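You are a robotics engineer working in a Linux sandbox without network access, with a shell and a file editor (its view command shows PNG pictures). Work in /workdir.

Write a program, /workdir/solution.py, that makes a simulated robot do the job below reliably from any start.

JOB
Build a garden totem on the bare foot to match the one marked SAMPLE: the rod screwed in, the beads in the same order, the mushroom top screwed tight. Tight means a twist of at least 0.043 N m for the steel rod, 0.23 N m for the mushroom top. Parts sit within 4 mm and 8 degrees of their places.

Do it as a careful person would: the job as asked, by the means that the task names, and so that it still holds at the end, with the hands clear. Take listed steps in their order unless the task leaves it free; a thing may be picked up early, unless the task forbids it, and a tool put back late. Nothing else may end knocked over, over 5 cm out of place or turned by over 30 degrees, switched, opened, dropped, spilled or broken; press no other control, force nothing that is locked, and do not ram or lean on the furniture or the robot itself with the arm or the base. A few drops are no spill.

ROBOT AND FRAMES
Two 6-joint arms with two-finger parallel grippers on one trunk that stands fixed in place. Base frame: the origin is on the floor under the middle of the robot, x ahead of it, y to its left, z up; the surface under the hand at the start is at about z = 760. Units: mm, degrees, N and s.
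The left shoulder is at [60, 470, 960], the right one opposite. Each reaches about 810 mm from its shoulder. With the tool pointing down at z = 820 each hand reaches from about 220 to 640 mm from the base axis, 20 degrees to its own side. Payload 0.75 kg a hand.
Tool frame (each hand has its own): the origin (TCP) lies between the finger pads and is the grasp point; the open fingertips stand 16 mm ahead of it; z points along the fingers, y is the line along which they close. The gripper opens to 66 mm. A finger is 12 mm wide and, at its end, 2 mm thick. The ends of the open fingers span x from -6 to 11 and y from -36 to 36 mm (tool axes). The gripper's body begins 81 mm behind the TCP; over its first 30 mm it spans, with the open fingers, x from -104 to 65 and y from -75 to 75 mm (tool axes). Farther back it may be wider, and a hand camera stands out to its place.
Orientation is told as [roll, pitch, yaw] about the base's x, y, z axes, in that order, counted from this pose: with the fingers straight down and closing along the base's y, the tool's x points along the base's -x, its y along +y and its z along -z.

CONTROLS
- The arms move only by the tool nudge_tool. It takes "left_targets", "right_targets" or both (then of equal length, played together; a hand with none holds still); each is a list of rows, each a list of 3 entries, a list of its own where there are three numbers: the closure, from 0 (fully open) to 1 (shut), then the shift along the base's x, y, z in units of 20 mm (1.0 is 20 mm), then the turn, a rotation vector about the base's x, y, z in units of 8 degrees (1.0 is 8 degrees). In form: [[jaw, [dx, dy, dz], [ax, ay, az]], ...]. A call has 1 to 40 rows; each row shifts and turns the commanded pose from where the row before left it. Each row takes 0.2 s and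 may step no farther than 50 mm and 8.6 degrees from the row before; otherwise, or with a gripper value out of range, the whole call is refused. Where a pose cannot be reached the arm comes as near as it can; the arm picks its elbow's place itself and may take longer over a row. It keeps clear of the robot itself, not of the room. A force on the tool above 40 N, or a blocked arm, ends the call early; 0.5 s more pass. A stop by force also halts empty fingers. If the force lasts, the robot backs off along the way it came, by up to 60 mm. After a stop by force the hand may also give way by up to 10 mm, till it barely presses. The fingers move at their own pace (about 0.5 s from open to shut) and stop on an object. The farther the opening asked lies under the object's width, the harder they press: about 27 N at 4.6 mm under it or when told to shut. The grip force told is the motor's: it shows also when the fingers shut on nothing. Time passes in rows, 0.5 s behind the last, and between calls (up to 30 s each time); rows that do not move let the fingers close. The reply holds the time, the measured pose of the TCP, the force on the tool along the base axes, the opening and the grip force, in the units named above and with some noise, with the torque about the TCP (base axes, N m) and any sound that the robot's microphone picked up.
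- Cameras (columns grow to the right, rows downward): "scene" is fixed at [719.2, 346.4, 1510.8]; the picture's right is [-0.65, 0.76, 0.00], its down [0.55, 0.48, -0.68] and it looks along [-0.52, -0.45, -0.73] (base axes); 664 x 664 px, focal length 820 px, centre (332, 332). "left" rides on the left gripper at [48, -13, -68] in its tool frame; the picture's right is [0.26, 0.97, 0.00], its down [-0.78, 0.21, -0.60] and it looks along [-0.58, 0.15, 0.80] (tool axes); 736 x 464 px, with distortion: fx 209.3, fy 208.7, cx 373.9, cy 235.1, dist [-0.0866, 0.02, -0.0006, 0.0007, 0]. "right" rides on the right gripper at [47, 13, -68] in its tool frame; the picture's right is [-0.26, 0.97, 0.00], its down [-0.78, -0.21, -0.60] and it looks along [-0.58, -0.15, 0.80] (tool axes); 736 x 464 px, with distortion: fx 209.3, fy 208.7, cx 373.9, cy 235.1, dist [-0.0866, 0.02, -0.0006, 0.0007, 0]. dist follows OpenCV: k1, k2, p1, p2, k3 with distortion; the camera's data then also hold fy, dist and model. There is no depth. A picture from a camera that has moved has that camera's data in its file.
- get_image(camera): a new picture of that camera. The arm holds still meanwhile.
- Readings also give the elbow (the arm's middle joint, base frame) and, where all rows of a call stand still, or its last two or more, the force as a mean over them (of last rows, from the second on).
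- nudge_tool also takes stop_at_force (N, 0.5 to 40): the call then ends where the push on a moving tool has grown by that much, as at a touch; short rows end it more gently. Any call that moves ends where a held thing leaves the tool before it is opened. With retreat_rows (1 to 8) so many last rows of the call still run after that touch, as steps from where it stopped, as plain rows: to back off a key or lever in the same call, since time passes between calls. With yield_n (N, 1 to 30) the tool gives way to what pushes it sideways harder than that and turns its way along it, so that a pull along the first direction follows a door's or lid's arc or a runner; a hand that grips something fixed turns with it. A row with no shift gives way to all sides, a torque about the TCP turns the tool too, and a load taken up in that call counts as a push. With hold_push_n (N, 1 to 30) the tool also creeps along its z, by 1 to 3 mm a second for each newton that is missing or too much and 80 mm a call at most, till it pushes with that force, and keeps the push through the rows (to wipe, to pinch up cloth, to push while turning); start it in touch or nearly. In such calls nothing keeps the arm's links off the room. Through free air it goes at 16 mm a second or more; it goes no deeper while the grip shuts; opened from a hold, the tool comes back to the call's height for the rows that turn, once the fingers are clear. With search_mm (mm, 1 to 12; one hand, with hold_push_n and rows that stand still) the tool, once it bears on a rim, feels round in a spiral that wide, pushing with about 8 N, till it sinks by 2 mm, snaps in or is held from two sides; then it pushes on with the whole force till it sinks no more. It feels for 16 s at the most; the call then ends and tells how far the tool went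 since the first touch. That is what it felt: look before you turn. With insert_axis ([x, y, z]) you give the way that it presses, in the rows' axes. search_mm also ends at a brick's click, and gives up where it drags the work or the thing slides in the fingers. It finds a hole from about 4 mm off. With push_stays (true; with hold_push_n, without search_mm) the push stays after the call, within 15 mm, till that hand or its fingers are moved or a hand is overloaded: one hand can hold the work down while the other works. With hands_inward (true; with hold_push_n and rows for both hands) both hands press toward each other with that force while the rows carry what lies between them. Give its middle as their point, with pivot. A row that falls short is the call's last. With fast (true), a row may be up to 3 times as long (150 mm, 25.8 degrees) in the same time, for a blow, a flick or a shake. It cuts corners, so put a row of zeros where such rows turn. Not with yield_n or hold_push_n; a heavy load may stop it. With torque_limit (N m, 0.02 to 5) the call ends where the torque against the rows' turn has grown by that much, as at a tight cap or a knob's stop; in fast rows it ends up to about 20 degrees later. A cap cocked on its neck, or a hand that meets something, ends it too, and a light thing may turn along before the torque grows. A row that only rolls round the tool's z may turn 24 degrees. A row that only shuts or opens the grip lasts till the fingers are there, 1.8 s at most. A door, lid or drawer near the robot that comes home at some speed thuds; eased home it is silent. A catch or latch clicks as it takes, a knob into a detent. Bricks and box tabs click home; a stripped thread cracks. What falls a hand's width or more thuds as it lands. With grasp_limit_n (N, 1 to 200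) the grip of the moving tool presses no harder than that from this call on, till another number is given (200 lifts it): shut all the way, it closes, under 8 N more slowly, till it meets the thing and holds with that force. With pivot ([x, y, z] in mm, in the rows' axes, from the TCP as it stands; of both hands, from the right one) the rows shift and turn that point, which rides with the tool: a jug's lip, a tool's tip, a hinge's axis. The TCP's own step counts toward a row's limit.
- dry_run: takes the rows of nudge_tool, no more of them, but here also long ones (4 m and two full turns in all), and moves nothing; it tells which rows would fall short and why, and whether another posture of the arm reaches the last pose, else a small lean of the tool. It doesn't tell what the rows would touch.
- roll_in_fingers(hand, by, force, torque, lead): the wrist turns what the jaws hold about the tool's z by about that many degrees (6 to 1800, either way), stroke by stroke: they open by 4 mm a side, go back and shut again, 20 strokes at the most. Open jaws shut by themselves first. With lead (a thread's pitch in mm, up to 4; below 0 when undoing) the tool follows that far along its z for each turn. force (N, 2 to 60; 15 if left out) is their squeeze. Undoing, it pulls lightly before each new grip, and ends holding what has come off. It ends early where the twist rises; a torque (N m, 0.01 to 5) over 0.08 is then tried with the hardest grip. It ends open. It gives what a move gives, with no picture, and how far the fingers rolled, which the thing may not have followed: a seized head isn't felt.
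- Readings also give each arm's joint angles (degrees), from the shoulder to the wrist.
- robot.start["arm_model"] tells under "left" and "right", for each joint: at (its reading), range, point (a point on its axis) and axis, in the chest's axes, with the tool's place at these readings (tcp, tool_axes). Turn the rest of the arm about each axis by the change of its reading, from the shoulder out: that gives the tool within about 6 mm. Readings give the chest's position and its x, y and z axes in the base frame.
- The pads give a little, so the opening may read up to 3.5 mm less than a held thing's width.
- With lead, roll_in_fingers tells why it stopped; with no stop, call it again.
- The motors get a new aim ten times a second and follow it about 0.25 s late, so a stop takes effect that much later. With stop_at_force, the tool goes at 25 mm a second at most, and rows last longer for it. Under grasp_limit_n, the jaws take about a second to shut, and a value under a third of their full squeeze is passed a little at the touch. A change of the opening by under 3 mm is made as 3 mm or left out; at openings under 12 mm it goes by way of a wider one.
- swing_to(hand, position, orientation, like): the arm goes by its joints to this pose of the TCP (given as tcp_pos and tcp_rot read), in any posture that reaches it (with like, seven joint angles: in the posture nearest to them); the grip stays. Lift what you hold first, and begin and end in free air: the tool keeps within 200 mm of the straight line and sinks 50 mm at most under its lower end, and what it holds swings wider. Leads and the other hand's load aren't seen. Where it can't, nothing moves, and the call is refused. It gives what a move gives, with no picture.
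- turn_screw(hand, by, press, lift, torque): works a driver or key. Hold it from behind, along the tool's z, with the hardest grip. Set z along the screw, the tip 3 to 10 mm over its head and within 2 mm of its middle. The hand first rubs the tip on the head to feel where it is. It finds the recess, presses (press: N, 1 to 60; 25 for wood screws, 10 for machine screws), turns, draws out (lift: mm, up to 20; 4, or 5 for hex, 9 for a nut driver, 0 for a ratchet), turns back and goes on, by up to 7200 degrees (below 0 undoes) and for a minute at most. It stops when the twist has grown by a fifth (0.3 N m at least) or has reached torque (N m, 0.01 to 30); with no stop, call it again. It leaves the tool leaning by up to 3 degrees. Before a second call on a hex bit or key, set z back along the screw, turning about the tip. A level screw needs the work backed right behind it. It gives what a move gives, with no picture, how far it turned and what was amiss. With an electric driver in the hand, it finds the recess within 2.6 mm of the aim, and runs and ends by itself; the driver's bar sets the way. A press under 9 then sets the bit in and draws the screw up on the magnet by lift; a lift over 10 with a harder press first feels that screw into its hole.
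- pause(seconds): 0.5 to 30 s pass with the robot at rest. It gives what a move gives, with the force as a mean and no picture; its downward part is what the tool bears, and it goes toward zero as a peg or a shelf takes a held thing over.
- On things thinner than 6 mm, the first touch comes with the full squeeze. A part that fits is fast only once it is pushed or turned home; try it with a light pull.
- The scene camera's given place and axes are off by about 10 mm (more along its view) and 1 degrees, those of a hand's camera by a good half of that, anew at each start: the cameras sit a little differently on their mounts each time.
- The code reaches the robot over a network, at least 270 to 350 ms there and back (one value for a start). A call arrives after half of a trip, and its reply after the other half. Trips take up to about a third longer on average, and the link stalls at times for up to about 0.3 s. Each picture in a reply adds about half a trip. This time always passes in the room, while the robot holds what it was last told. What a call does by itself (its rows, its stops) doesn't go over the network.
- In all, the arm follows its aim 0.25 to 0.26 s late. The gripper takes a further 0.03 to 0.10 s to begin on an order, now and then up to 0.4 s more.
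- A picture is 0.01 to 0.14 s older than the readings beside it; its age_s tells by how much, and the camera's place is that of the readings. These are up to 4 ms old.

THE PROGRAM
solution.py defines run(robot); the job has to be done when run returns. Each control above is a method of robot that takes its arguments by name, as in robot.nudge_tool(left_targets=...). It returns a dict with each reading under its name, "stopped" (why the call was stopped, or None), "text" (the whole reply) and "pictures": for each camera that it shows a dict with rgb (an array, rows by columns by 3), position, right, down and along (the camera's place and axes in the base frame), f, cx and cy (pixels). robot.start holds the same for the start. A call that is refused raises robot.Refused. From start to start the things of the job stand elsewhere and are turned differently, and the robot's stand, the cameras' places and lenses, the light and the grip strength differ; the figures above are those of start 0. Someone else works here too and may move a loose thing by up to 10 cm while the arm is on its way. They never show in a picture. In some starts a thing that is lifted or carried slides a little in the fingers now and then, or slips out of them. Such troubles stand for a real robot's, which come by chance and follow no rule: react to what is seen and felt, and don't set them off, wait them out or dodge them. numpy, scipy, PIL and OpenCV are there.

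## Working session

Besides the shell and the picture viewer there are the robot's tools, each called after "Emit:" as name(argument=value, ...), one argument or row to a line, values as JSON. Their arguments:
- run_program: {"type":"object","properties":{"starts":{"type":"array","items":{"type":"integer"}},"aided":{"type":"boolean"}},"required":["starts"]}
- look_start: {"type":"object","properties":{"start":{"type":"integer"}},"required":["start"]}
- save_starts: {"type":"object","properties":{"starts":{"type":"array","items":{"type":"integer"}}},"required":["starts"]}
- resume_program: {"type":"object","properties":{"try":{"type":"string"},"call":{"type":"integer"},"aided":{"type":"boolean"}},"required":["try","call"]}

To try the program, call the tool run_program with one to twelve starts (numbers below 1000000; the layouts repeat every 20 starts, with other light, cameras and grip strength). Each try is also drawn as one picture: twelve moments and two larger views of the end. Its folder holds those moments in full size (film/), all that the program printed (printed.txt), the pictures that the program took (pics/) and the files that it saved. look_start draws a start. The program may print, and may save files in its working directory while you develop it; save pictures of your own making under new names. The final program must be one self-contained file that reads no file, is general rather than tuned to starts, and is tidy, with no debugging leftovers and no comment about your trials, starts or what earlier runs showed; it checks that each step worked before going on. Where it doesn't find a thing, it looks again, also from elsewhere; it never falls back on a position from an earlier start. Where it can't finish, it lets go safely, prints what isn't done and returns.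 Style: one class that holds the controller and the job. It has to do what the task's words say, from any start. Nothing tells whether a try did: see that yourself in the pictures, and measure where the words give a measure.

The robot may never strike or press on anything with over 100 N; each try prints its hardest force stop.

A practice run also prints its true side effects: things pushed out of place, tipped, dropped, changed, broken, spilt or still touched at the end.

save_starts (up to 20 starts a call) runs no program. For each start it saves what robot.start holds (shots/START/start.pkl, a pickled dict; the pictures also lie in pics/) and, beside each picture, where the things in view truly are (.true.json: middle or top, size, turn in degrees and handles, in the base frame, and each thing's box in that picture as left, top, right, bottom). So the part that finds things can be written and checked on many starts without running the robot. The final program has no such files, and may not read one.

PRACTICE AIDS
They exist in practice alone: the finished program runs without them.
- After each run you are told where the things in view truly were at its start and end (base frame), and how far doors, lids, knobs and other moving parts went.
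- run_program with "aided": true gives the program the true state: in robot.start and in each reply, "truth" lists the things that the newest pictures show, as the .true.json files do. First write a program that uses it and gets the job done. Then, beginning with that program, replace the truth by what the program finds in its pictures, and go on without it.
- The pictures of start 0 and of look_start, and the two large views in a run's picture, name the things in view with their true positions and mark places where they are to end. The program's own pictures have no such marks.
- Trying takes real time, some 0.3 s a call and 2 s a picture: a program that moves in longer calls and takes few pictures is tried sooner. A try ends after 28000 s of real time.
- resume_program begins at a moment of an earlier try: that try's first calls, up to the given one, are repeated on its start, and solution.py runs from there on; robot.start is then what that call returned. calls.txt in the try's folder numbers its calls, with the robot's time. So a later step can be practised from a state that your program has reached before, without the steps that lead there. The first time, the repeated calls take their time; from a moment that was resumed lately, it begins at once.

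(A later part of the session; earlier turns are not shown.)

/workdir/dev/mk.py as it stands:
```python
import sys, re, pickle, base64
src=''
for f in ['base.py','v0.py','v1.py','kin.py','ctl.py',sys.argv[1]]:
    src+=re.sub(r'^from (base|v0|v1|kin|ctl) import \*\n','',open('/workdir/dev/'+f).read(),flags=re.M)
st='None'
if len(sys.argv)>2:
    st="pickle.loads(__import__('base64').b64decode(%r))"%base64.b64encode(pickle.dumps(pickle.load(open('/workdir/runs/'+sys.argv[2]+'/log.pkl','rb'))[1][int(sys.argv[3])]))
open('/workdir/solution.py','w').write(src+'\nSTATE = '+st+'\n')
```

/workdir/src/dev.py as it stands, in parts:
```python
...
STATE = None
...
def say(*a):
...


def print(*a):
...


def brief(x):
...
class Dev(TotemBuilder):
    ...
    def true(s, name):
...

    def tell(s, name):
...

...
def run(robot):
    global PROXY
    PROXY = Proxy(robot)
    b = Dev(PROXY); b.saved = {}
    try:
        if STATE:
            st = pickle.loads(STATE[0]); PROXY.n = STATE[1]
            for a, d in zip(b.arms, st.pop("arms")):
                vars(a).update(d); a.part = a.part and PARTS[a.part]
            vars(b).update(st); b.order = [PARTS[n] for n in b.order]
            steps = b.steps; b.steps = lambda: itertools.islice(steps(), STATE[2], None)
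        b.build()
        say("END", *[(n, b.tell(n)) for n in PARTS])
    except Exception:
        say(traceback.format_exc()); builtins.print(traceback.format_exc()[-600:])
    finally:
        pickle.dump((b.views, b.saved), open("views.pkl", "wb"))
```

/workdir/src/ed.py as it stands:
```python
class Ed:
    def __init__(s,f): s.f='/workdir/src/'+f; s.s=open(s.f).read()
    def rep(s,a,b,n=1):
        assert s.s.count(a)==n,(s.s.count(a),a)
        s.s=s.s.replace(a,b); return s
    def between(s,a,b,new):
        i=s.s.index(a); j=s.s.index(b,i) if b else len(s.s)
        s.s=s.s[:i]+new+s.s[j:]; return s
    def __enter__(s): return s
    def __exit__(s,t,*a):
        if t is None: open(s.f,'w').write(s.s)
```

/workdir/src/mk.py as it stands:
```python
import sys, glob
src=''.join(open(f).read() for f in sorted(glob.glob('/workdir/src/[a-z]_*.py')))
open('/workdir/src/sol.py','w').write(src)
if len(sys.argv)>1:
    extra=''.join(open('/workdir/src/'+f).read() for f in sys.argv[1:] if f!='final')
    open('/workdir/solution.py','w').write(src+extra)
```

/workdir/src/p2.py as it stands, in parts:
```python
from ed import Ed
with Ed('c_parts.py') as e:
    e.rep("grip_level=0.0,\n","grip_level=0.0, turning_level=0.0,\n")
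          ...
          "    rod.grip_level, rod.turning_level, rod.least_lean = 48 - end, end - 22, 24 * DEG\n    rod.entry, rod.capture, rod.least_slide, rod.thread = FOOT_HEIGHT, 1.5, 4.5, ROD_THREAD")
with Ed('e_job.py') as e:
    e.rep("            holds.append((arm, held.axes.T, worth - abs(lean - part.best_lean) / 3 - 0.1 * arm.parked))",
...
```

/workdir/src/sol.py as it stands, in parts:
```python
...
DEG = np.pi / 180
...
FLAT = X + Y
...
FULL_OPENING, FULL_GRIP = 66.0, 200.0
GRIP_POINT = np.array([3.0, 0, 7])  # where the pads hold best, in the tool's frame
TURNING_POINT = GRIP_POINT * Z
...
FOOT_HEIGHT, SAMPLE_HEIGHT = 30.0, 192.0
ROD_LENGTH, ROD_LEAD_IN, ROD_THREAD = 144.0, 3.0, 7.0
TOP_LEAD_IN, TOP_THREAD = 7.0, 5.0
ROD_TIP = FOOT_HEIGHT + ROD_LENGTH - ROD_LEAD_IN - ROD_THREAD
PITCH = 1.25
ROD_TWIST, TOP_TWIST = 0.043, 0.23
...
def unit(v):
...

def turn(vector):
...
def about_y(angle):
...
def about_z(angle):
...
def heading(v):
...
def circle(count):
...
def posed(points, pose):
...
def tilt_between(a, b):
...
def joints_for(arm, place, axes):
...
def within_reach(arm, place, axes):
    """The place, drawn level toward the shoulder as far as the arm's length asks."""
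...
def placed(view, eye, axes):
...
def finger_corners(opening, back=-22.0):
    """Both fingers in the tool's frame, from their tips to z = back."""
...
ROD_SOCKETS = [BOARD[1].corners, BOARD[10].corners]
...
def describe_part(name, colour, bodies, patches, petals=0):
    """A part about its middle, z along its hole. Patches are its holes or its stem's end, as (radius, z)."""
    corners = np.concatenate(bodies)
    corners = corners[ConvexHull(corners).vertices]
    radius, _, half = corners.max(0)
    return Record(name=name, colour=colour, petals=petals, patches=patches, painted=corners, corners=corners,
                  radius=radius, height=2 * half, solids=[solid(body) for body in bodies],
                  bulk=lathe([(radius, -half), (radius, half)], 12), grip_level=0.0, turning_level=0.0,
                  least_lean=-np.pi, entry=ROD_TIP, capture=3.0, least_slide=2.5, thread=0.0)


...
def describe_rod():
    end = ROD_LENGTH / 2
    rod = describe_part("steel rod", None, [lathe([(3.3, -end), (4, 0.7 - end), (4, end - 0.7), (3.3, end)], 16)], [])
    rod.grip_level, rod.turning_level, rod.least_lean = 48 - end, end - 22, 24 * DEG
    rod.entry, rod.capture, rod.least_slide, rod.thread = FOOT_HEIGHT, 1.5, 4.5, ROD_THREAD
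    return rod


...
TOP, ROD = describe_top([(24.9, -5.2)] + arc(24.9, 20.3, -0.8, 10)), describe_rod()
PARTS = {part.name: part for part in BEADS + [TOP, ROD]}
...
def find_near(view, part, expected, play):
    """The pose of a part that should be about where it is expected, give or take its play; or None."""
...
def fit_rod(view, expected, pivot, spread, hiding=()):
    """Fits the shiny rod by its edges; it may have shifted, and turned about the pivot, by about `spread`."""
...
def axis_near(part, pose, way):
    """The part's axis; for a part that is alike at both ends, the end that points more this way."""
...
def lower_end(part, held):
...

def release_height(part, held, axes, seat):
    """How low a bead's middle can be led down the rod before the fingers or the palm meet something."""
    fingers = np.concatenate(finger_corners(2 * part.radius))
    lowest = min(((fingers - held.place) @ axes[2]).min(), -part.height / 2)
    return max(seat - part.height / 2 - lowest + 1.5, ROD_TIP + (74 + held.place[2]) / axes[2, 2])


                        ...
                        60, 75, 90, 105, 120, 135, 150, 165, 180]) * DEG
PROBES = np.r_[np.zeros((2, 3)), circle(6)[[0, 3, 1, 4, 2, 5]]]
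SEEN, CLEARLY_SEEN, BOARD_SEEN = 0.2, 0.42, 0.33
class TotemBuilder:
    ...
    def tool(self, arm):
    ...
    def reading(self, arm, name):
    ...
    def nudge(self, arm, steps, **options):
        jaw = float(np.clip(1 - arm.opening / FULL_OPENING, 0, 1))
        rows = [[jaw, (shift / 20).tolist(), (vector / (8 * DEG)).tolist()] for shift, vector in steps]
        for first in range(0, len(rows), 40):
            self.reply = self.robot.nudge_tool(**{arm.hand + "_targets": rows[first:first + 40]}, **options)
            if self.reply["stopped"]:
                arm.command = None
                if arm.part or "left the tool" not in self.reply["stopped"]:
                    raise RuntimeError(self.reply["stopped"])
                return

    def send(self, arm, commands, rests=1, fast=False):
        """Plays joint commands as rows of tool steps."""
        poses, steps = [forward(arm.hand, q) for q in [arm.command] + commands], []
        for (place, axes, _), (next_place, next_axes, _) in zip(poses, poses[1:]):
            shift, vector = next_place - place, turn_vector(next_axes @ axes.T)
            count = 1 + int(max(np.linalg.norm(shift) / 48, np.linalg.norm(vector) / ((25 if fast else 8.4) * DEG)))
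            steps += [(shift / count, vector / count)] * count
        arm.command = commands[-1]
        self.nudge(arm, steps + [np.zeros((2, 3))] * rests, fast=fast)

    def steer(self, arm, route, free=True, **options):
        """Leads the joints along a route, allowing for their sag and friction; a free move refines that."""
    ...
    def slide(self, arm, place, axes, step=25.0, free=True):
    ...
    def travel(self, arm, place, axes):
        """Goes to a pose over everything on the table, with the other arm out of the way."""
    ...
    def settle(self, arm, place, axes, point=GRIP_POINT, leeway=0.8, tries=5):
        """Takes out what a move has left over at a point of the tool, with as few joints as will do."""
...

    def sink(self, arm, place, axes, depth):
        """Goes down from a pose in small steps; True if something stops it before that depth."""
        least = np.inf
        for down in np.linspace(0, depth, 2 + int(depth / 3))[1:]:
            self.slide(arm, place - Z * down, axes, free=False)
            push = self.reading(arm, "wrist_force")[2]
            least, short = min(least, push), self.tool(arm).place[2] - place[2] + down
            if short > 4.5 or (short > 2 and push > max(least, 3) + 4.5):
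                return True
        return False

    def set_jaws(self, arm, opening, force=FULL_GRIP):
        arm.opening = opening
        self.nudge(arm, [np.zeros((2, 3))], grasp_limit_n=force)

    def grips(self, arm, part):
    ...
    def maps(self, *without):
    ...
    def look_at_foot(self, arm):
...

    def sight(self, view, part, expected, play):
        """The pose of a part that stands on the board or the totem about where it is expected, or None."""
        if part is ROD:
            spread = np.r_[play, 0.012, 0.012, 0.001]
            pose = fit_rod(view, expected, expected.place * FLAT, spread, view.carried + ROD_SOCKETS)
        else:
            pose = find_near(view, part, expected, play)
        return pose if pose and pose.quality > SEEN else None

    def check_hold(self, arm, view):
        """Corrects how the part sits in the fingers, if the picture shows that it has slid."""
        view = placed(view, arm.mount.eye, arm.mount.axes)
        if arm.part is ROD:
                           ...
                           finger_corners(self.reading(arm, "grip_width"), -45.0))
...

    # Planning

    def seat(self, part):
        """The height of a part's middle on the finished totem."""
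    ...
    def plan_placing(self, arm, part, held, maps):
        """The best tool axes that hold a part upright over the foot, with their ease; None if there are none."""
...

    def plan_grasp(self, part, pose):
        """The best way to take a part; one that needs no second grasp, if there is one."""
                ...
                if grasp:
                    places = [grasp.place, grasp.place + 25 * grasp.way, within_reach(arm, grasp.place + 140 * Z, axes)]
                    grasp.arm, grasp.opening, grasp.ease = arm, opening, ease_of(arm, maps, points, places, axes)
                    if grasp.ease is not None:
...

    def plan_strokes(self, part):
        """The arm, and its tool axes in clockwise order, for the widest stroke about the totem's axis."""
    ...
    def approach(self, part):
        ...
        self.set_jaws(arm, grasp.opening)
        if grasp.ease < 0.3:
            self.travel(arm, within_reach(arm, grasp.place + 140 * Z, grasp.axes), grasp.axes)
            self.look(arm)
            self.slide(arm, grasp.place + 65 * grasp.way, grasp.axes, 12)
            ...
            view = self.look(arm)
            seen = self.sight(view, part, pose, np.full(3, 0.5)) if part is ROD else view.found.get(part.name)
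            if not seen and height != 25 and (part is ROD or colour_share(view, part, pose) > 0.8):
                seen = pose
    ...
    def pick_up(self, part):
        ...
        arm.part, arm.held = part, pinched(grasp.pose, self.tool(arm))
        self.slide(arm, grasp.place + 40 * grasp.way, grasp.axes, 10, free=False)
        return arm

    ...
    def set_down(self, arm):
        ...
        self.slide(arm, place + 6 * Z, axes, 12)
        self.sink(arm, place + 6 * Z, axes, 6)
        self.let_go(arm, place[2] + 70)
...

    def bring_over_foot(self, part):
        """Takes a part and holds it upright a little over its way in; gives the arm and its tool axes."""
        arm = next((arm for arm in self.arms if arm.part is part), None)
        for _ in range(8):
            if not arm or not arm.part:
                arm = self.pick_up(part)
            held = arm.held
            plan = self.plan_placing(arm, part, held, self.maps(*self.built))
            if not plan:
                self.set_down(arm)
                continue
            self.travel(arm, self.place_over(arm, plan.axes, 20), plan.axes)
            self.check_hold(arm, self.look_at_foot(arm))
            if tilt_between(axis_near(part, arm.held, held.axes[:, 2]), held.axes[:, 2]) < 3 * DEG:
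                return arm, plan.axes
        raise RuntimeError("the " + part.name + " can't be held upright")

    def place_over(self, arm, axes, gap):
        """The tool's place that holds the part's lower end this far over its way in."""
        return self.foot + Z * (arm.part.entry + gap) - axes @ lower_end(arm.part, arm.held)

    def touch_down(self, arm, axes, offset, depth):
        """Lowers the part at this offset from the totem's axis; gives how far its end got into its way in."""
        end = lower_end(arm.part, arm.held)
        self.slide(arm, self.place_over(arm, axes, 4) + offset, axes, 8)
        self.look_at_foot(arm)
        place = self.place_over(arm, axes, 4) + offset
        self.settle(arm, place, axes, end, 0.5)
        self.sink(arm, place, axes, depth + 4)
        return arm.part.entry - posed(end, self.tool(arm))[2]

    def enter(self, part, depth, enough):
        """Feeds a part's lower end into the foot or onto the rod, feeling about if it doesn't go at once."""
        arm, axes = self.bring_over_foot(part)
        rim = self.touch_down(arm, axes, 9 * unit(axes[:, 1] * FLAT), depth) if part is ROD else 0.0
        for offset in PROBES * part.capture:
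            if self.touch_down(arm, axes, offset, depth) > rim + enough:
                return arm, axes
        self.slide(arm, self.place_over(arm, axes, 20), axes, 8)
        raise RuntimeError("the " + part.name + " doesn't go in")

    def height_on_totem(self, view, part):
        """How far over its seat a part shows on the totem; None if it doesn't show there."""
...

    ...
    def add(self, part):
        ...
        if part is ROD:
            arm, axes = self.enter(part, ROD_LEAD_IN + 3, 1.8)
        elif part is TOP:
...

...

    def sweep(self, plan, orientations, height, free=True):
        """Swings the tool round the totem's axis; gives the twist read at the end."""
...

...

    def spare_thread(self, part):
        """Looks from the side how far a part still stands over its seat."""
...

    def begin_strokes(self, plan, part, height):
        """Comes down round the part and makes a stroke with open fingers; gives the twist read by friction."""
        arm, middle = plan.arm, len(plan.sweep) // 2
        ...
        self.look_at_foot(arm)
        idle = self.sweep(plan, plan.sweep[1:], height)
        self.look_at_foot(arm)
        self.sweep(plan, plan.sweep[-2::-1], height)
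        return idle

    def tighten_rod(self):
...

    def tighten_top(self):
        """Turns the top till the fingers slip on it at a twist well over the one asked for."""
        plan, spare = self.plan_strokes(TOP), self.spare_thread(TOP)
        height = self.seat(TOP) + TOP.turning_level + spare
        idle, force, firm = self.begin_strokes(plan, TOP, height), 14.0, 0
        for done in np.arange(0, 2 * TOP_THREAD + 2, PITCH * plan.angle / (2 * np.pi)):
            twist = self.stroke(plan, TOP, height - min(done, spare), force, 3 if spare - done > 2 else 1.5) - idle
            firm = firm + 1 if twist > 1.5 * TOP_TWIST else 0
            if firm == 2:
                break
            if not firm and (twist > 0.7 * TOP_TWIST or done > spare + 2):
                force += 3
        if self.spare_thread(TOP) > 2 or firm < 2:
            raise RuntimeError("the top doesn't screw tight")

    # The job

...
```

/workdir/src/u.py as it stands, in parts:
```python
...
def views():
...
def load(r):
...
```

```bash
cd /workdir/src && cat > /tmp/e1.py <<'EOF'
import sys; sys.path.insert(0,'/workdir/src')
from ed import Ed
with Ed('c_parts.py') as e:
    e.rep("least_lean=-np.pi, entry=ROD_TIP, capture=3.0, least_slide=2.5, thread=0.0)", "least_lean=-np.pi, entry=ROD_TIP, hover=20.0, capture=3.0, thread=0.0)")
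    e.rep("rod.entry, rod.capture, rod.least_slide, rod.thread = FOOT_HEIGHT, 1.5, 4.5, ROD_THREAD", "rod.entry, rod.hover, rod.capture, rod.thread = FOOT_HEIGHT, 90.0, 2.2, ROD_THREAD")
with Ed('e_job.py') as e:
    e.rep('''            if self.reply["stopped"]:
                arm.command = None
                if arm.part or "left the tool" not in self.reply["stopped"]:
                    raise RuntimeError(self.reply["stopped"])
                return
''','''            cause = self.reply["stopped"]
            if cause:
                arm.command = None
                if arm.part or not ("left the tool" in cause or "torque" in cause):
                    raise RuntimeError(cause)
                return
''')
    e.rep("def send(self, arm, commands, rests=1, fast=False):","def send(self, arm, commands, fast=False, **options):")
    e.rep("self.nudge(arm, steps + [np.zeros((2, 3))] * rests, fast=fast)","self.nudge(arm, steps + [np.zeros((2, 3))], fast=fast, **options)")
    e.between("    def sink(self","    def set_jaws",'''    def sink(self, arm, place, axes, depths):
        """Goes down from a pose to one depth after the other; True if something stops it."""
        least = np.inf
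        for depth in depths:
            self.slide(arm, place - Z * depth, axes, free=False)
            push = self.reading(arm, "wrist_force")[2]
            least, short = min(least, push), self.tool(arm).place[2] - place[2] + depth
            if short > 3.5 or (short > 2 and push > max(least, 3) + 4):
                return True
        return False

''')
    e.rep('''            spread = np.r_[play, 0.012, 0.012, 0.001]
            pose = fit_rod(view, expected, expected.place * FLAT, spread, view.carried + ROD_SOCKETS)
''','''            spread = np.r_[play, sway, sway, 0.001]
            pose = fit_rod(view, expected, expected.place * FLAT, spread, view.carried + ROD_SOCKETS)
''')
    e.rep("def sight(self, view, part, expected, play):","def sight(self, view, part, expected, play, sway=0.012):")
    e.between("    def check_hold(self","    # Planning",'''    def check_hold(self, arm):
        """Looks how the part sits in the fingers; True if it sits as was thought."""
        view, held = placed(self.look_at_foot(arm), arm.mount.eye, arm.mount.axes), arm.held
        if arm.part is ROD:
            fingers = finger_corners(self.reading(arm, "grip_width"), -45.0)
            seen = max((fit_rod(view, swung(held, angle), GRIP_POINT, np.array([1, 0.5, 1, 0.02, 0.06, 0.02]), fingers)
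                        for angle in np.arange(-21, 22, 7) * DEG), key=lambda fit: fit.quality)
        else:
            seen = find_near(view, arm.part, held, np.array([2, 1, 2.0]))
        if seen and seen.quality > SEEN:
            shift = np.linalg.norm(lower_end(arm.part, seen) - lower_end(arm.part, held))
            if shift > 2.5 or tilt_between(axis_near(arm.part, seen, held.axes[:, 2]), held.axes[:, 2]) > 6 * DEG:
                arm.held = seen
        return arm.held is held

''')
    e.rep('''                    places = [grasp.place, grasp.place + 25 * grasp.way, within_reach(arm, grasp.place + 140 * Z, axes)]
''','''                    grasp.aloft = within_reach(arm, grasp.place + 140 * (-axes[:, 2] if part is ROD else Z), axes)
                    places = [grasp.place, grasp.place + 25 * grasp.way, grasp.aloft]
''')
    e.rep('''        if grasp.ease < 0.3:
            self.travel(arm, within_reach(arm, grasp.place + 140 * Z, grasp.axes), grasp.axes)
''','''        if grasp.ease < 0.3 or part is ROD:
            self.travel(arm, grasp.aloft, grasp.axes)
''')
    e.rep('''            seen = self.sight(view, part, pose, np.full(3, 0.5)) if part is ROD else view.found.get(part.name)
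''','''            seen = view.found.get(part.name)
            for sway in (0.012, 0.05) if part is ROD else ():
                seen = seen or self.sight(view, part, pose, np.full(3, 0.5), sway)
''')
    e.rep('''        self.slide(arm, grasp.place + 40 * grasp.way, grasp.axes, 10, free=False)
''','''        self.slide(arm, grasp.place + (20 + part.hover) * grasp.way, grasp.axes, 10, free=False)
''')
    e.rep("self.sink(arm, place + 6 * Z, axes, 6)","self.sink(arm, place + 6 * Z, axes, (3, 6))")
    e.between("    def bring_over_foot(self","    def height_on_totem",'''    def bring_over_foot(self, part):
        """Takes a part and holds it upright a little over its way in; gives the arm and its tool axes."""
        arm = next((arm for arm in self.arms if arm.part is part), None)
        for _ in range(8):
            if not arm or not arm.part:
                arm = self.pick_up(part)
            plan = self.plan_placing(arm, part, arm.held, self.maps(*self.built))
            if not plan:
                self.set_down(arm)
                continue
            self.travel(arm, self.place_over(arm, plan.axes, part.hover), plan.axes)
            if self.check_hold(arm) and (part is not ROD or self.check_length(arm, plan.axes)):
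                return arm, plan.axes
        raise RuntimeError("the " + part.name + " can't be held upright")

    def place_over(self, arm, axes, gap):
        """The tool's place that holds the part's lower end this far over its way in."""
        return self.foot + Z * (arm.part.entry + gap) - axes @ lower_end(arm.part, arm.held)

    def depth_in(self, arm):
        """Looks how far the part's lower end lies under its way in."""
        self.look_at_foot(arm)
        return arm.part.entry - posed(lower_end(arm.part, arm.held), self.tool(arm))[2]

    def check_length(self, arm, axes):
        """Sets the rod on the foot beside the hole, to feel where its end is; True if it hasn't slid far."""
        place = self.place_over(arm, axes, 0) + 12 * unit(axes[:, 1] * FLAT)
        depths = np.r_[np.arange(-ROD.hover, -4, 5), np.arange(-3, 12, 1.5)]
        if not self.sink(arm, place, axes, depths):
            raise RuntimeError("the rod's end isn't felt")
        slid = -self.depth_in(arm)
        arm.held = Record(place=arm.held.place - slid * axes[2], axes=arm.held.axes)
        self.slide(arm, self.tool(arm).place + 10 * Z, axes, 5)
        return abs(slid) < 3

    def touch_down(self, arm, axes, offset, depth):
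        """Lowers the part at this offset from the totem's axis; gives how far its end got into its way in."""
        self.slide(arm, self.place_over(arm, axes, 4) + offset, axes, 8)
        self.look_at_foot(arm)
        place = self.place_over(arm, axes, 4) + offset
        self.settle(arm, place, axes, lower_end(arm.part, arm.held), 0.5)
        self.sink(arm, place, axes, np.arange(2, depth + 4.1, 2))
        return self.depth_in(arm)

    def enter(self, part, depth, enough):
        """Feeds a part's lower end into the foot or onto the rod, feeling about if it doesn't go at once."""
        arm, axes = self.bring_over_foot(part)
        for offset in PROBES @ about_z(-heading(axes[:, 1])) * part.capture:
            if self.touch_down(arm, axes, offset, depth) > enough:
                return arm, axes
            self.slide(arm, self.place_over(arm, axes, 20), axes, 8)
            if not self.check_hold(arm):
                break
        raise RuntimeError("the " + part.name + " doesn't go in")

''')
    e.rep("self.enter(part, ROD_LEAD_IN + 3, 1.8)","self.enter(part, ROD_LEAD_IN + 3, 1.6)")
    e.rep("PROBES = np.r_[np.zeros((2, 3)), circle(6)[[0, 3, 1, 4, 2, 5]]]","PROBES = np.r_[np.zeros((2, 3)), [Y, -Y, X, -X]]")
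    e.between("    def sweep(self","    def spare_thread",'''    def sweep(self, plan, orientations, height, **options):
        """Swings the tool round the totem's axis."""
        route = [joints_for(plan.arm, self.foot + Z * height - axes @ TURNING_POINT, axes) for axes in orientations]
        self.steer(plan.arm, route, fast=plan.fast, **options)

    def stroke(self, plan, part, height, force, push, **limit):
        """Grips at this height, turns clockwise, lets go and turns back; True if the twist ended the turn."""
        arm, axes = plan.arm, plan.sweep[0]
        self.settle(arm, self.foot + Z * height - axes @ TURNING_POINT, axes, TURNING_POINT, 1.3, 3)
        self.set_jaws(arm, 0, force)
        if not self.grips(arm, part):
            raise RuntimeError("the fingers missed the " + part.name)
        self.sweep(plan, plan.sweep[1:], height - push, free=False, **limit)
        tight = "torque" in (self.reply["stopped"] or "")
        self.set_jaws(arm, min(2 * part.radius + 13, FULL_OPENING))
        self.sweep(plan, plan.sweep[-2::-1], height)
        return tight

''')
    e.rep('''"""Comes down round the part and makes a stroke with open fingers; gives the twist read by friction."""''','''"""Comes down round the part and looks from both ends of a stroke, with the fingers open."""''')
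    e.rep("        idle = self.sweep(plan, plan.sweep[1:], height)\n","        self.sweep(plan, plan.sweep[1:], height)\n")
    e.rep("        return idle\n","")
    e.between("    def tighten_top(self","    # The job",'''    def tighten_top(self):
        """Turns the top till the twist stops two strokes in a row; grips harder if the fingers slip before."""
        plan, spare = self.plan_strokes(TOP), self.spare_thread(TOP)
        height, force, stops = self.seat(TOP) + TOP.turning_level + spare, 19.0, 0
        self.begin_strokes(plan, TOP, height)
        for done in np.arange(0, 2 * TOP_THREAD, PITCH * plan.angle / (2 * np.pi)):
            tight = self.stroke(plan, TOP, height - min(done, spare), force, 3 if spare - done > 2 else 1.5,
                                torque_limit=1.3 * TOP_TWIST)
            stops = stops + 1 if tight else 0
            if stops == 2:
                break
            force += done > spare + 1.5
        if self.spare_thread(TOP) > 2 or stops < 2:
            raise RuntimeError("the top doesn't screw tight")

''')
with Ed('d_room.py') as e:
    e.rep("def release_height(",'''def swung(held, angle):
    """The hold, turned between the pads by this angle."""
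    return Record(place=GRIP_POINT + about_y(angle) @ (held.place - GRIP_POINT), axes=about_y(angle) @ held.axes)


def release_height(''')
with Ed('dev.py') as e:
    e.between("    def check_hold(s","    def plan_grasp",'''    def check_hold(s, arm):
        before = arm.held; r = super().check_hold(arm)
        if arm.held is not before:
            say("     hold changed", brief(before), "->", brief(arm.held), "est", posed(arm.held.place, s.tool(arm)))
        return r

    def check_length(s, arm, axes):
        before = arm.held; r = super().check_length(arm, axes)
        say("     length felt", arm.held.place - before.place)
        return r

    def stroke(s, plan, part, height, force, push, **k):
        y0 = s.true(part.name); r = super().stroke(plan, part, height, force, push, **k); y1 = s.true(part.name)
        say("  stroke h%.1f f%d" % (height, force), r, "Tz %.2f" % s.tz, "turn", y0 and round((y0.yaw - y1.yaw + 30) % 360 - 30), s.tell(part.name), "foot", s.tell("bare totem foot"), "Fz", s.fz)
        return r

    def sweep(s, plan, orientations, height, **k):
        super().sweep(plan, orientations, height, **k)
        if k: s.fz, s.tz = s.reading(plan.arm, "wrist_force"), s.reading(plan.arm, "wrist_torque")[2]

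''')
    e.rep('''vars(a).update(d); a.part = a.part and PARTS[a.part]''','''vars(a).update(d); a.part = a.part and PARTS[a.part]; a.command = None''')
EOF
python3 /tmp/e1.py && cat > st.py <<'EOF'
# usage: st.py run_dir state_call resume_call step_index  -> writes state.py
import sys, pickle
sys.path.insert(0,'/workdir/src')
from sol import *
V,S=pickle.load(open('/workdir/runs/%s/views.pkl'%sys.argv[1],'rb'))
if len(sys.argv)==2: print(list(S))
else: open('/workdir/src/state.py','w').write('\nSTATE = (%r, %d, %d)\n'%(S[int(sys.argv[2])],int(sys.argv[3]),int(sys.argv[4])))
EOF
python3 mk.py; python3 st.py 020_start4; grep -n "stroke\|STEP\|Trouble" ../runs/020_start4/log.txt | awk '$2>=360' | cut -c1-200 | head -30
```

```text
[0, 6, 9, 45, 165, 205, 233, 265, 296, 325, 368, 529, 531]
179: 368   700 == STEP tighten_top
187: 379   724   begin_strokes plan(left 112) mushroom top 174.70 -> 0.14 | true [  1.   0. 176.] t0 y-17
188: 383   736   stroke h174.7 f14 Tz 0.19 turn 112 [  2.   0. 176.] t0 y-129 foot [ 2.  0. 15.] t0 y-90 Fz [-12.1  10.5   0.5]
189: 387   748   stroke h174.3 f14 Tz 0.16 turn 112 [  2.   0. 176.] t0 y119 foot [ 2.  0. 15.] t0 y-90 Fz [-13.3  10.5  -0.1]
190: 391   760   stroke h173.9 f14 Tz 0.19 turn 111 [  2.   0. 175.] t0 y8 foot [ 2.  0. 15.] t0 y-90 Fz [-11.7   8.7   0.6]
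191: 395   772   stroke h173.5 f14 Tz 0.17 turn 112 [  2.   0. 175.] t0 y-104 foot [ 2.  0. 15.] t0 y-90 Fz [-11.8  10.2   0.3]
192: 399   783   stroke h173.1 f14 Tz 0.16 turn 111 [  2.   0. 175.] t0 y145 foot [ 2.  0. 15.] t0 y-90 Fz [-12.7   9.8  -0.2]
193: 403   795   stroke h172.8 f14 Tz 0.18 turn 112 [  2.  -1. 174.] t0 y33 foot [ 2. -1. 15.] t0 y-90 Fz [-12.2   9.3  -0.8]
194: 407   807   stroke h172.4 f14 Tz 0.14 turn 112 [  2.  -1. 174.] t0 y-79 foot [ 2. -1. 15.] t0 y-90 Fz [-12.7  10.5  -0.5]
195: 411   818   stroke h172.0 f14 Tz 0.16 turn 112 [  2.  -1. 173.] t0 y169 foot [ 2. -1. 15.] t0 y-90 Fz [-12.5   8.4  -0.6]
196: 415   830   stroke h171.6 f14 Tz 0.17 turn 111 [  2.  -1. 173.] t0 y58 foot [ 2. -1. 15.] t0 y-90 Fz [-12.    9.6  -1.3]
197: 419   842   stroke h171.2 f14 Tz 0.16 turn 112 [  1.  -1. 173.] t0 y-54 foot [ 1. -1. 15.] t0 y-90 Fz [-13.1  11.3   0.2]
198: 423   854   stroke h170.8 f14 Tz 0.16 turn 112 [  1.   0. 172.] t0 y-166 foot [ 1.  0. 15.] t0 y-91 Fz [-11.5   7.9  -0.7]
199: 427   866   stroke h170.4 f14 Tz 0.12 turn 111 [  1.  -1. 172.] t0 y83 foot [ 1. -1. 15.] t0 y-91 Fz [-13.2  10.1   0. ]
200: 431   878   stroke h170.0 f14 Tz 0.32 turn 112 [  1.   0. 172.] t0 y-29 foot [ 1.  0. 15.] t0 y-91 Fz [-12.6   9.8   1.2]
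201: 435   890   stroke h169.7 f17 Tz 0.37 turn 88 [  1.   0. 172.] t0 y-117 foot [ 1.  0. 15.] t0 y-91 Fz [-12.5   9.3   0.6]
202: 439   902   stroke h169.7 f20 Tz 0.66 turn 35 [  1.   0. 171.] t0 y-152 foot [ 1.  0. 15.] t0 y-91 Fz [-12.2   6.5   0.7]
203: 443   914   stroke h169.7 f20 Tz 0.32 turn 0 [  1.   0. 171.] t0 y-152 foot [ 1.  0. 15.] t0 y-91 Fz [-12.4   7.7   0.2]
204: 447   926   stroke h169.7 f23 Tz 0.77 turn 12 [  1.   0. 171.] t0 y-164 foot [ 1.  0. 15.] t0 y-91 Fz [-12.6   7.    0.3]
206: 452   939   stroke h169.7 f23 Tz -0.03 turn 1 [-14.   4. 175.] t5 y-165 foot [ 0. -1. 20.] t5 y-92 Fz [-3.5  2.  -0.3]
208: 457   952   stroke h169.7 f23 Tz -0.14 turn 42 [  8.   7. 176.] t11 y153 foot [-13. -14.  23.] t11 y-134 Fz [-0.3  1.   0.1]
210: 463   966   stroke h169.7 f23 Tz -0.09 turn 53 [ 11.  -9. 177.] t7 y100 foot [-3.  3. 22.] t7 y173 Fz [ 5.6 -3.8  3.2]
211: 470   982   stroke h169.7 f26 Tz 0.17 turn 114 [-61.  27. 179.] t27 y-14 foot [ 9. 35. 40.] t27 y64 Fz [-13.8  11.1   0.1]
212: 474   987 PRINT Trouble: the fingers missed the mushroom top
224: 482  1006 PRINT Trouble: the mushroom top doesn't show on the totem
236: 497  1037   begin_strokes plan(left 112) mushroom top 174.70 -> 0.13 | true [  8.   1. 177.] t10 y-16
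237: 502  1050   stroke h174.7 f14 Tz 0.13 turn 75 [215. -23. 125.] t53 y-91 foot [93.  1. 31.] t53 y-11 Fz [-9.8  8.6  1.5]
238: 505  1056 PRINT Trouble: the fingers missed the mushroom top
250: 513  1074 PRINT Trouble: the mushroom top doesn't show on the totem
262: 521  1091 PRINT Trouble: the mushroom top doesn't show on the totem
```

```bash
cd /workdir/src && python3 st.py 020_start4 368 368 10 && python3 mk.py dev.py state.py
```

```text
(no output)
```

Emit:
resume_program(
  try="020_start4",
  call=368,
  aided=true,
)

```text
start 4: the program crashed; ended at 701 s after 0 calls; force stops 0; side effects: none; picture: runs/022_start4/film.png
truly, at the start (base frame, mm): blue bead middle [380.0, -115.0, 785.0], turned -90.0 degrees; yellow bead middle [547.0, 184.0, 778.0], turned -47.0 degrees; green bead middle [317.0, 58.0, 780.0], turned 138.0 degrees; pink bead middle [384.0, 275.0, 768.0], turned -115.0 degrees; purple bead middle [374.0, -44.0, 783.0], turned 72.0 degrees; steel rod middle [465.0, -85.0, 842.0], turned -90.0 degrees; mushroom top middle [396.0, 98.0, 790.0], turned -19.0 degrees; sample totem middle [507.0, -185.0, 866.0], turned -90.0 degrees; totem board middle [445.0, 0.0, 780.0], turned -90.0 degrees; bare totem foot middle [475.0, 0.0, 785.0], turned -90.0 degrees
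truly, at the end (base frame, mm): blue bead middle [477.0, 0.0, 815.0], turned -73.0 degrees; yellow bead middle [477.0, 0.0, 838.0], turned -63.0 degrees; green bead middle [476.0, 0.0, 863.0], turned 122.0 degrees; pink bead middle [476.0, 0.0, 889.0], turned 90.0 degrees; purple bead middle [476.0, 1.0, 909.0], turned 69.0 degrees; mushroom top middle [476.0, 0.0, 946.0], turned -17.0 degrees; bare totem foot middle [476.0, 0.0, 785.0], turned -90.0 degrees; totem board middle [446.0, 0.0, 780.0], turned -90.0 degrees; sample totem middle [508.0, -185.0, 866.0], turned -90.0 degrees; painted plate middle [749.0, -67.0, 771.0], turned -90.0 degrees; phone middle [709.0, 233.0, 765.0], turned -126.0 degrees; palette middle [849.0, 92.0, 766.0], turned -52.0 degrees
Traceback (most recent call last):
  File "solution.py", line 1811, in run
    b = Dev(PROXY); b.saved = {}
  File "solution.py", line 1001, in __init__
    view = relative(make_view(robot.start["pictures"][arm.hand]), *read_pose(robot.start, arm.hand))
                              ~~~~~~~~~~~~~~~~~~~~~~~^^^^^^^^^^
KeyError: 'right'
```

```bash
cd /workdir/src && python3 - <<'EOF'
from ed import Ed
with Ed('dev.py') as e:
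    e.rep("    b = Dev(PROXY); b.saved = {}\n","    b = Dev.__new__(Dev) if STATE else Dev(PROXY); b.saved = {}\n")
    e.rep("PROXY.n = STATE[1]\n","PROXY.n = STATE[1]; b.robot, b.reply, b.arms = PROXY, PROXY.start, [Record(), Record()]\n")
EOF
python3 mk.py dev.py state.py
```

```text
(no output)
```

Emit:
resume_program(
  try="020_start4",
  call=368,
  aided=true,
)

```text
start 4: the program ran to its end; ended at 918 s after 83 calls; force stops 0; side effects: none; picture: runs/023_start4/film.png
truly, at the start (base frame, mm): blue bead middle [380.0, -115.0, 785.0], turned -90.0 degrees; yellow bead middle [547.0, 184.0, 778.0], turned -47.0 degrees; green bead middle [317.0, 58.0, 780.0], turned 138.0 degrees; pink bead middle [384.0, 275.0, 768.0], turned -115.0 degrees; purple bead middle [374.0, -44.0, 783.0], turned 72.0 degrees; steel rod middle [465.0, -85.0, 842.0], turned -90.0 degrees; mushroom top middle [396.0, 98.0, 790.0], turned -19.0 degrees; sample totem middle [507.0, -185.0, 866.0], turned -90.0 degrees; totem board middle [445.0, 0.0, 780.0], turned -90.0 degrees; bare totem foot middle [475.0, 0.0, 785.0], turned -90.0 degrees
truly, at the end (base frame, mm): blue bead middle [477.0, 1.0, 815.0], turned -73.0 degrees; yellow bead middle [477.0, 1.0, 838.0], turned -63.0 degrees; green bead middle [476.0, 1.0, 863.0], turned 122.0 degrees; pink bead middle [476.0, 1.0, 889.0], turned 89.0 degrees; purple bead middle [476.0, 2.0, 909.0], turned 69.0 degrees; mushroom top middle [477.0, 1.0, 942.0], turned -102.0 degrees
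```

```bash
cd /workdir/runs; grep -h "stroke\|STEP\|PRINT\|#\|spare\|END\|Error" 023_start4/log.txt | cut -c1-230
```

```text
 368   700 == STEP tighten_top
 372   706   spare_thread mushroom top -> 5.00 | true [  1.   0. 176.] t0 y-17
 381   725   begin_strokes plan(left 112) mushroom top 174.70 -> None | true [  1.   0. 176.] t0 y-17
 385   736   stroke h174.7 f19 False Tz 0.15 turn 112 [  2.   0. 176.] t0 y-129 foot [ 2.  0. 15.] t0 y-90 Fz [-14.7  11.9   0. ]
 389   749   stroke h174.3 f19 False Tz 0.16 turn 112 [  2.   0. 176.] t0 y119 foot [ 2.  0. 15.] t0 y-90 Fz [-12.4   9.5   0.5]
 395   763   stroke h173.9 f19 False Tz 0.16 turn 112 [  2.   0. 175.] t0 y7 foot [ 2.  0. 15.] t0 y-90 Fz [-12.4  10.2   0.5]
 399   774   stroke h173.5 f19 False Tz 0.20 turn 112 [  2.   0. 175.] t0 y-105 foot [ 2.  0. 15.] t0 y-90 Fz [-13.9   9.1  -0.8]
 403   786   stroke h173.1 f19 False Tz 0.16 turn 111 [  2.   0. 175.] t0 y144 foot [ 2.  0. 15.] t0 y-90 Fz [-11.4   7.5  -0.1]
 407   797   stroke h172.8 f19 False Tz 0.17 turn 112 [  2.   0. 174.] t0 y32 foot [ 2.  0. 15.] t0 y-90 Fz [-10.7   7.    0.8]
 411   808   stroke h172.4 f19 False Tz 0.14 turn 111 [  2.   0. 174.] t0 y-79 foot [ 2.  0. 15.] t0 y-90 Fz [-14.   10.4   0. ]
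 417   822   stroke h172.0 f19 False Tz 0.12 turn 113 [  1.   0. 173.] t0 y168 foot [ 1.  0. 15.] t0 y-90 Fz [-14.3  11.2   0.1]
 421   834   stroke h171.6 f19 False Tz 0.17 turn 112 [  1.   0. 173.] t0 y56 foot [ 1.  0. 15.] t0 y-90 Fz [-11.4   7.9   0.5]
 425   845   stroke h171.2 f19 False Tz 0.15 turn 112 [  1.   0. 173.] t0 y-56 foot [ 1.  0. 15.] t0 y-91 Fz [-10.9   7.4  -0.9]
 429   856   stroke h170.8 f19 False Tz 0.17 turn 112 [  1.   0. 172.] t0 y-168 foot [ 1.  0. 15.] t0 y-91 Fz [-12.1   8.9   0.3]
 433   868   stroke h170.4 f19 False Tz 0.12 turn 112 [  1.   0. 172.] t0 y80 foot [ 1.  0. 15.] t0 y-91 Fz [-12.7   9.1   0.5]
 437   880   stroke h170.0 f19 False Tz 0.33 turn 111 [  1.   0. 172.] t0 y-31 foot [ 1.  0. 15.] t0 y-91 Fz [-13.8   9.8  -0.6]
 439   884    # ['stopped in row 8 (left hand): the torque grew by the amount asked; the commanded pose is now the measured one']
 442   893   stroke h169.7 f19 True Tz -0.36 turn 39 [  0.   1. 172.] t0 y-70 foot [ 1.  1. 15.] t0 y-90 Fz [-6.   8.9 -3.6]
 444   897    # ['stopped in row 5 (left hand): the torque grew by the amount asked; the commanded pose is now the measured one']
 447   906   stroke h169.7 f19 True Tz -0.33 turn 32 [  2.   1. 172.] t0 y-102 foot [ 2.  1. 15.] t0 y-90 Fz [-4.9  7.8 -2.5]
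 450   912   spare_thread mushroom top -> 1.01 | true [  2.   1. 172.] t0 y-102
 450   912 == STEP withdraw
 451   918 END ('blue bead', '[ 2.  1. 45.] t0 y-73') ('yellow bead', '[ 2.  1. 68.] t0 y-63') ('green bead', '[ 1.  1. 93.] t0 y122') ('pink bead', '[  1.   1. 119.] t0 y89') ('purple bead', '[  1.   2. 139.] t0 y69') ('mushroom 
```

```bash
cd /workdir/src && python3 mk.py dev.py && cat > sumup.sh <<'EOF'
#!/bin/bash
# usage: sumup.sh 024
for d in /workdir/runs/$1_start*; do echo "== $(basename $d) calls $(tail -1 $d/log.txt | cut -c1-10)"; grep -h "PRINT\|hold changed\|set_down\|Error\|# \[" $d/log.txt | grep -v "torque grew" | cut -c1-${2:-150} | head -${3:-8}; done
EOF
chmod +x sumup.sh
```

```text
(no output)
```

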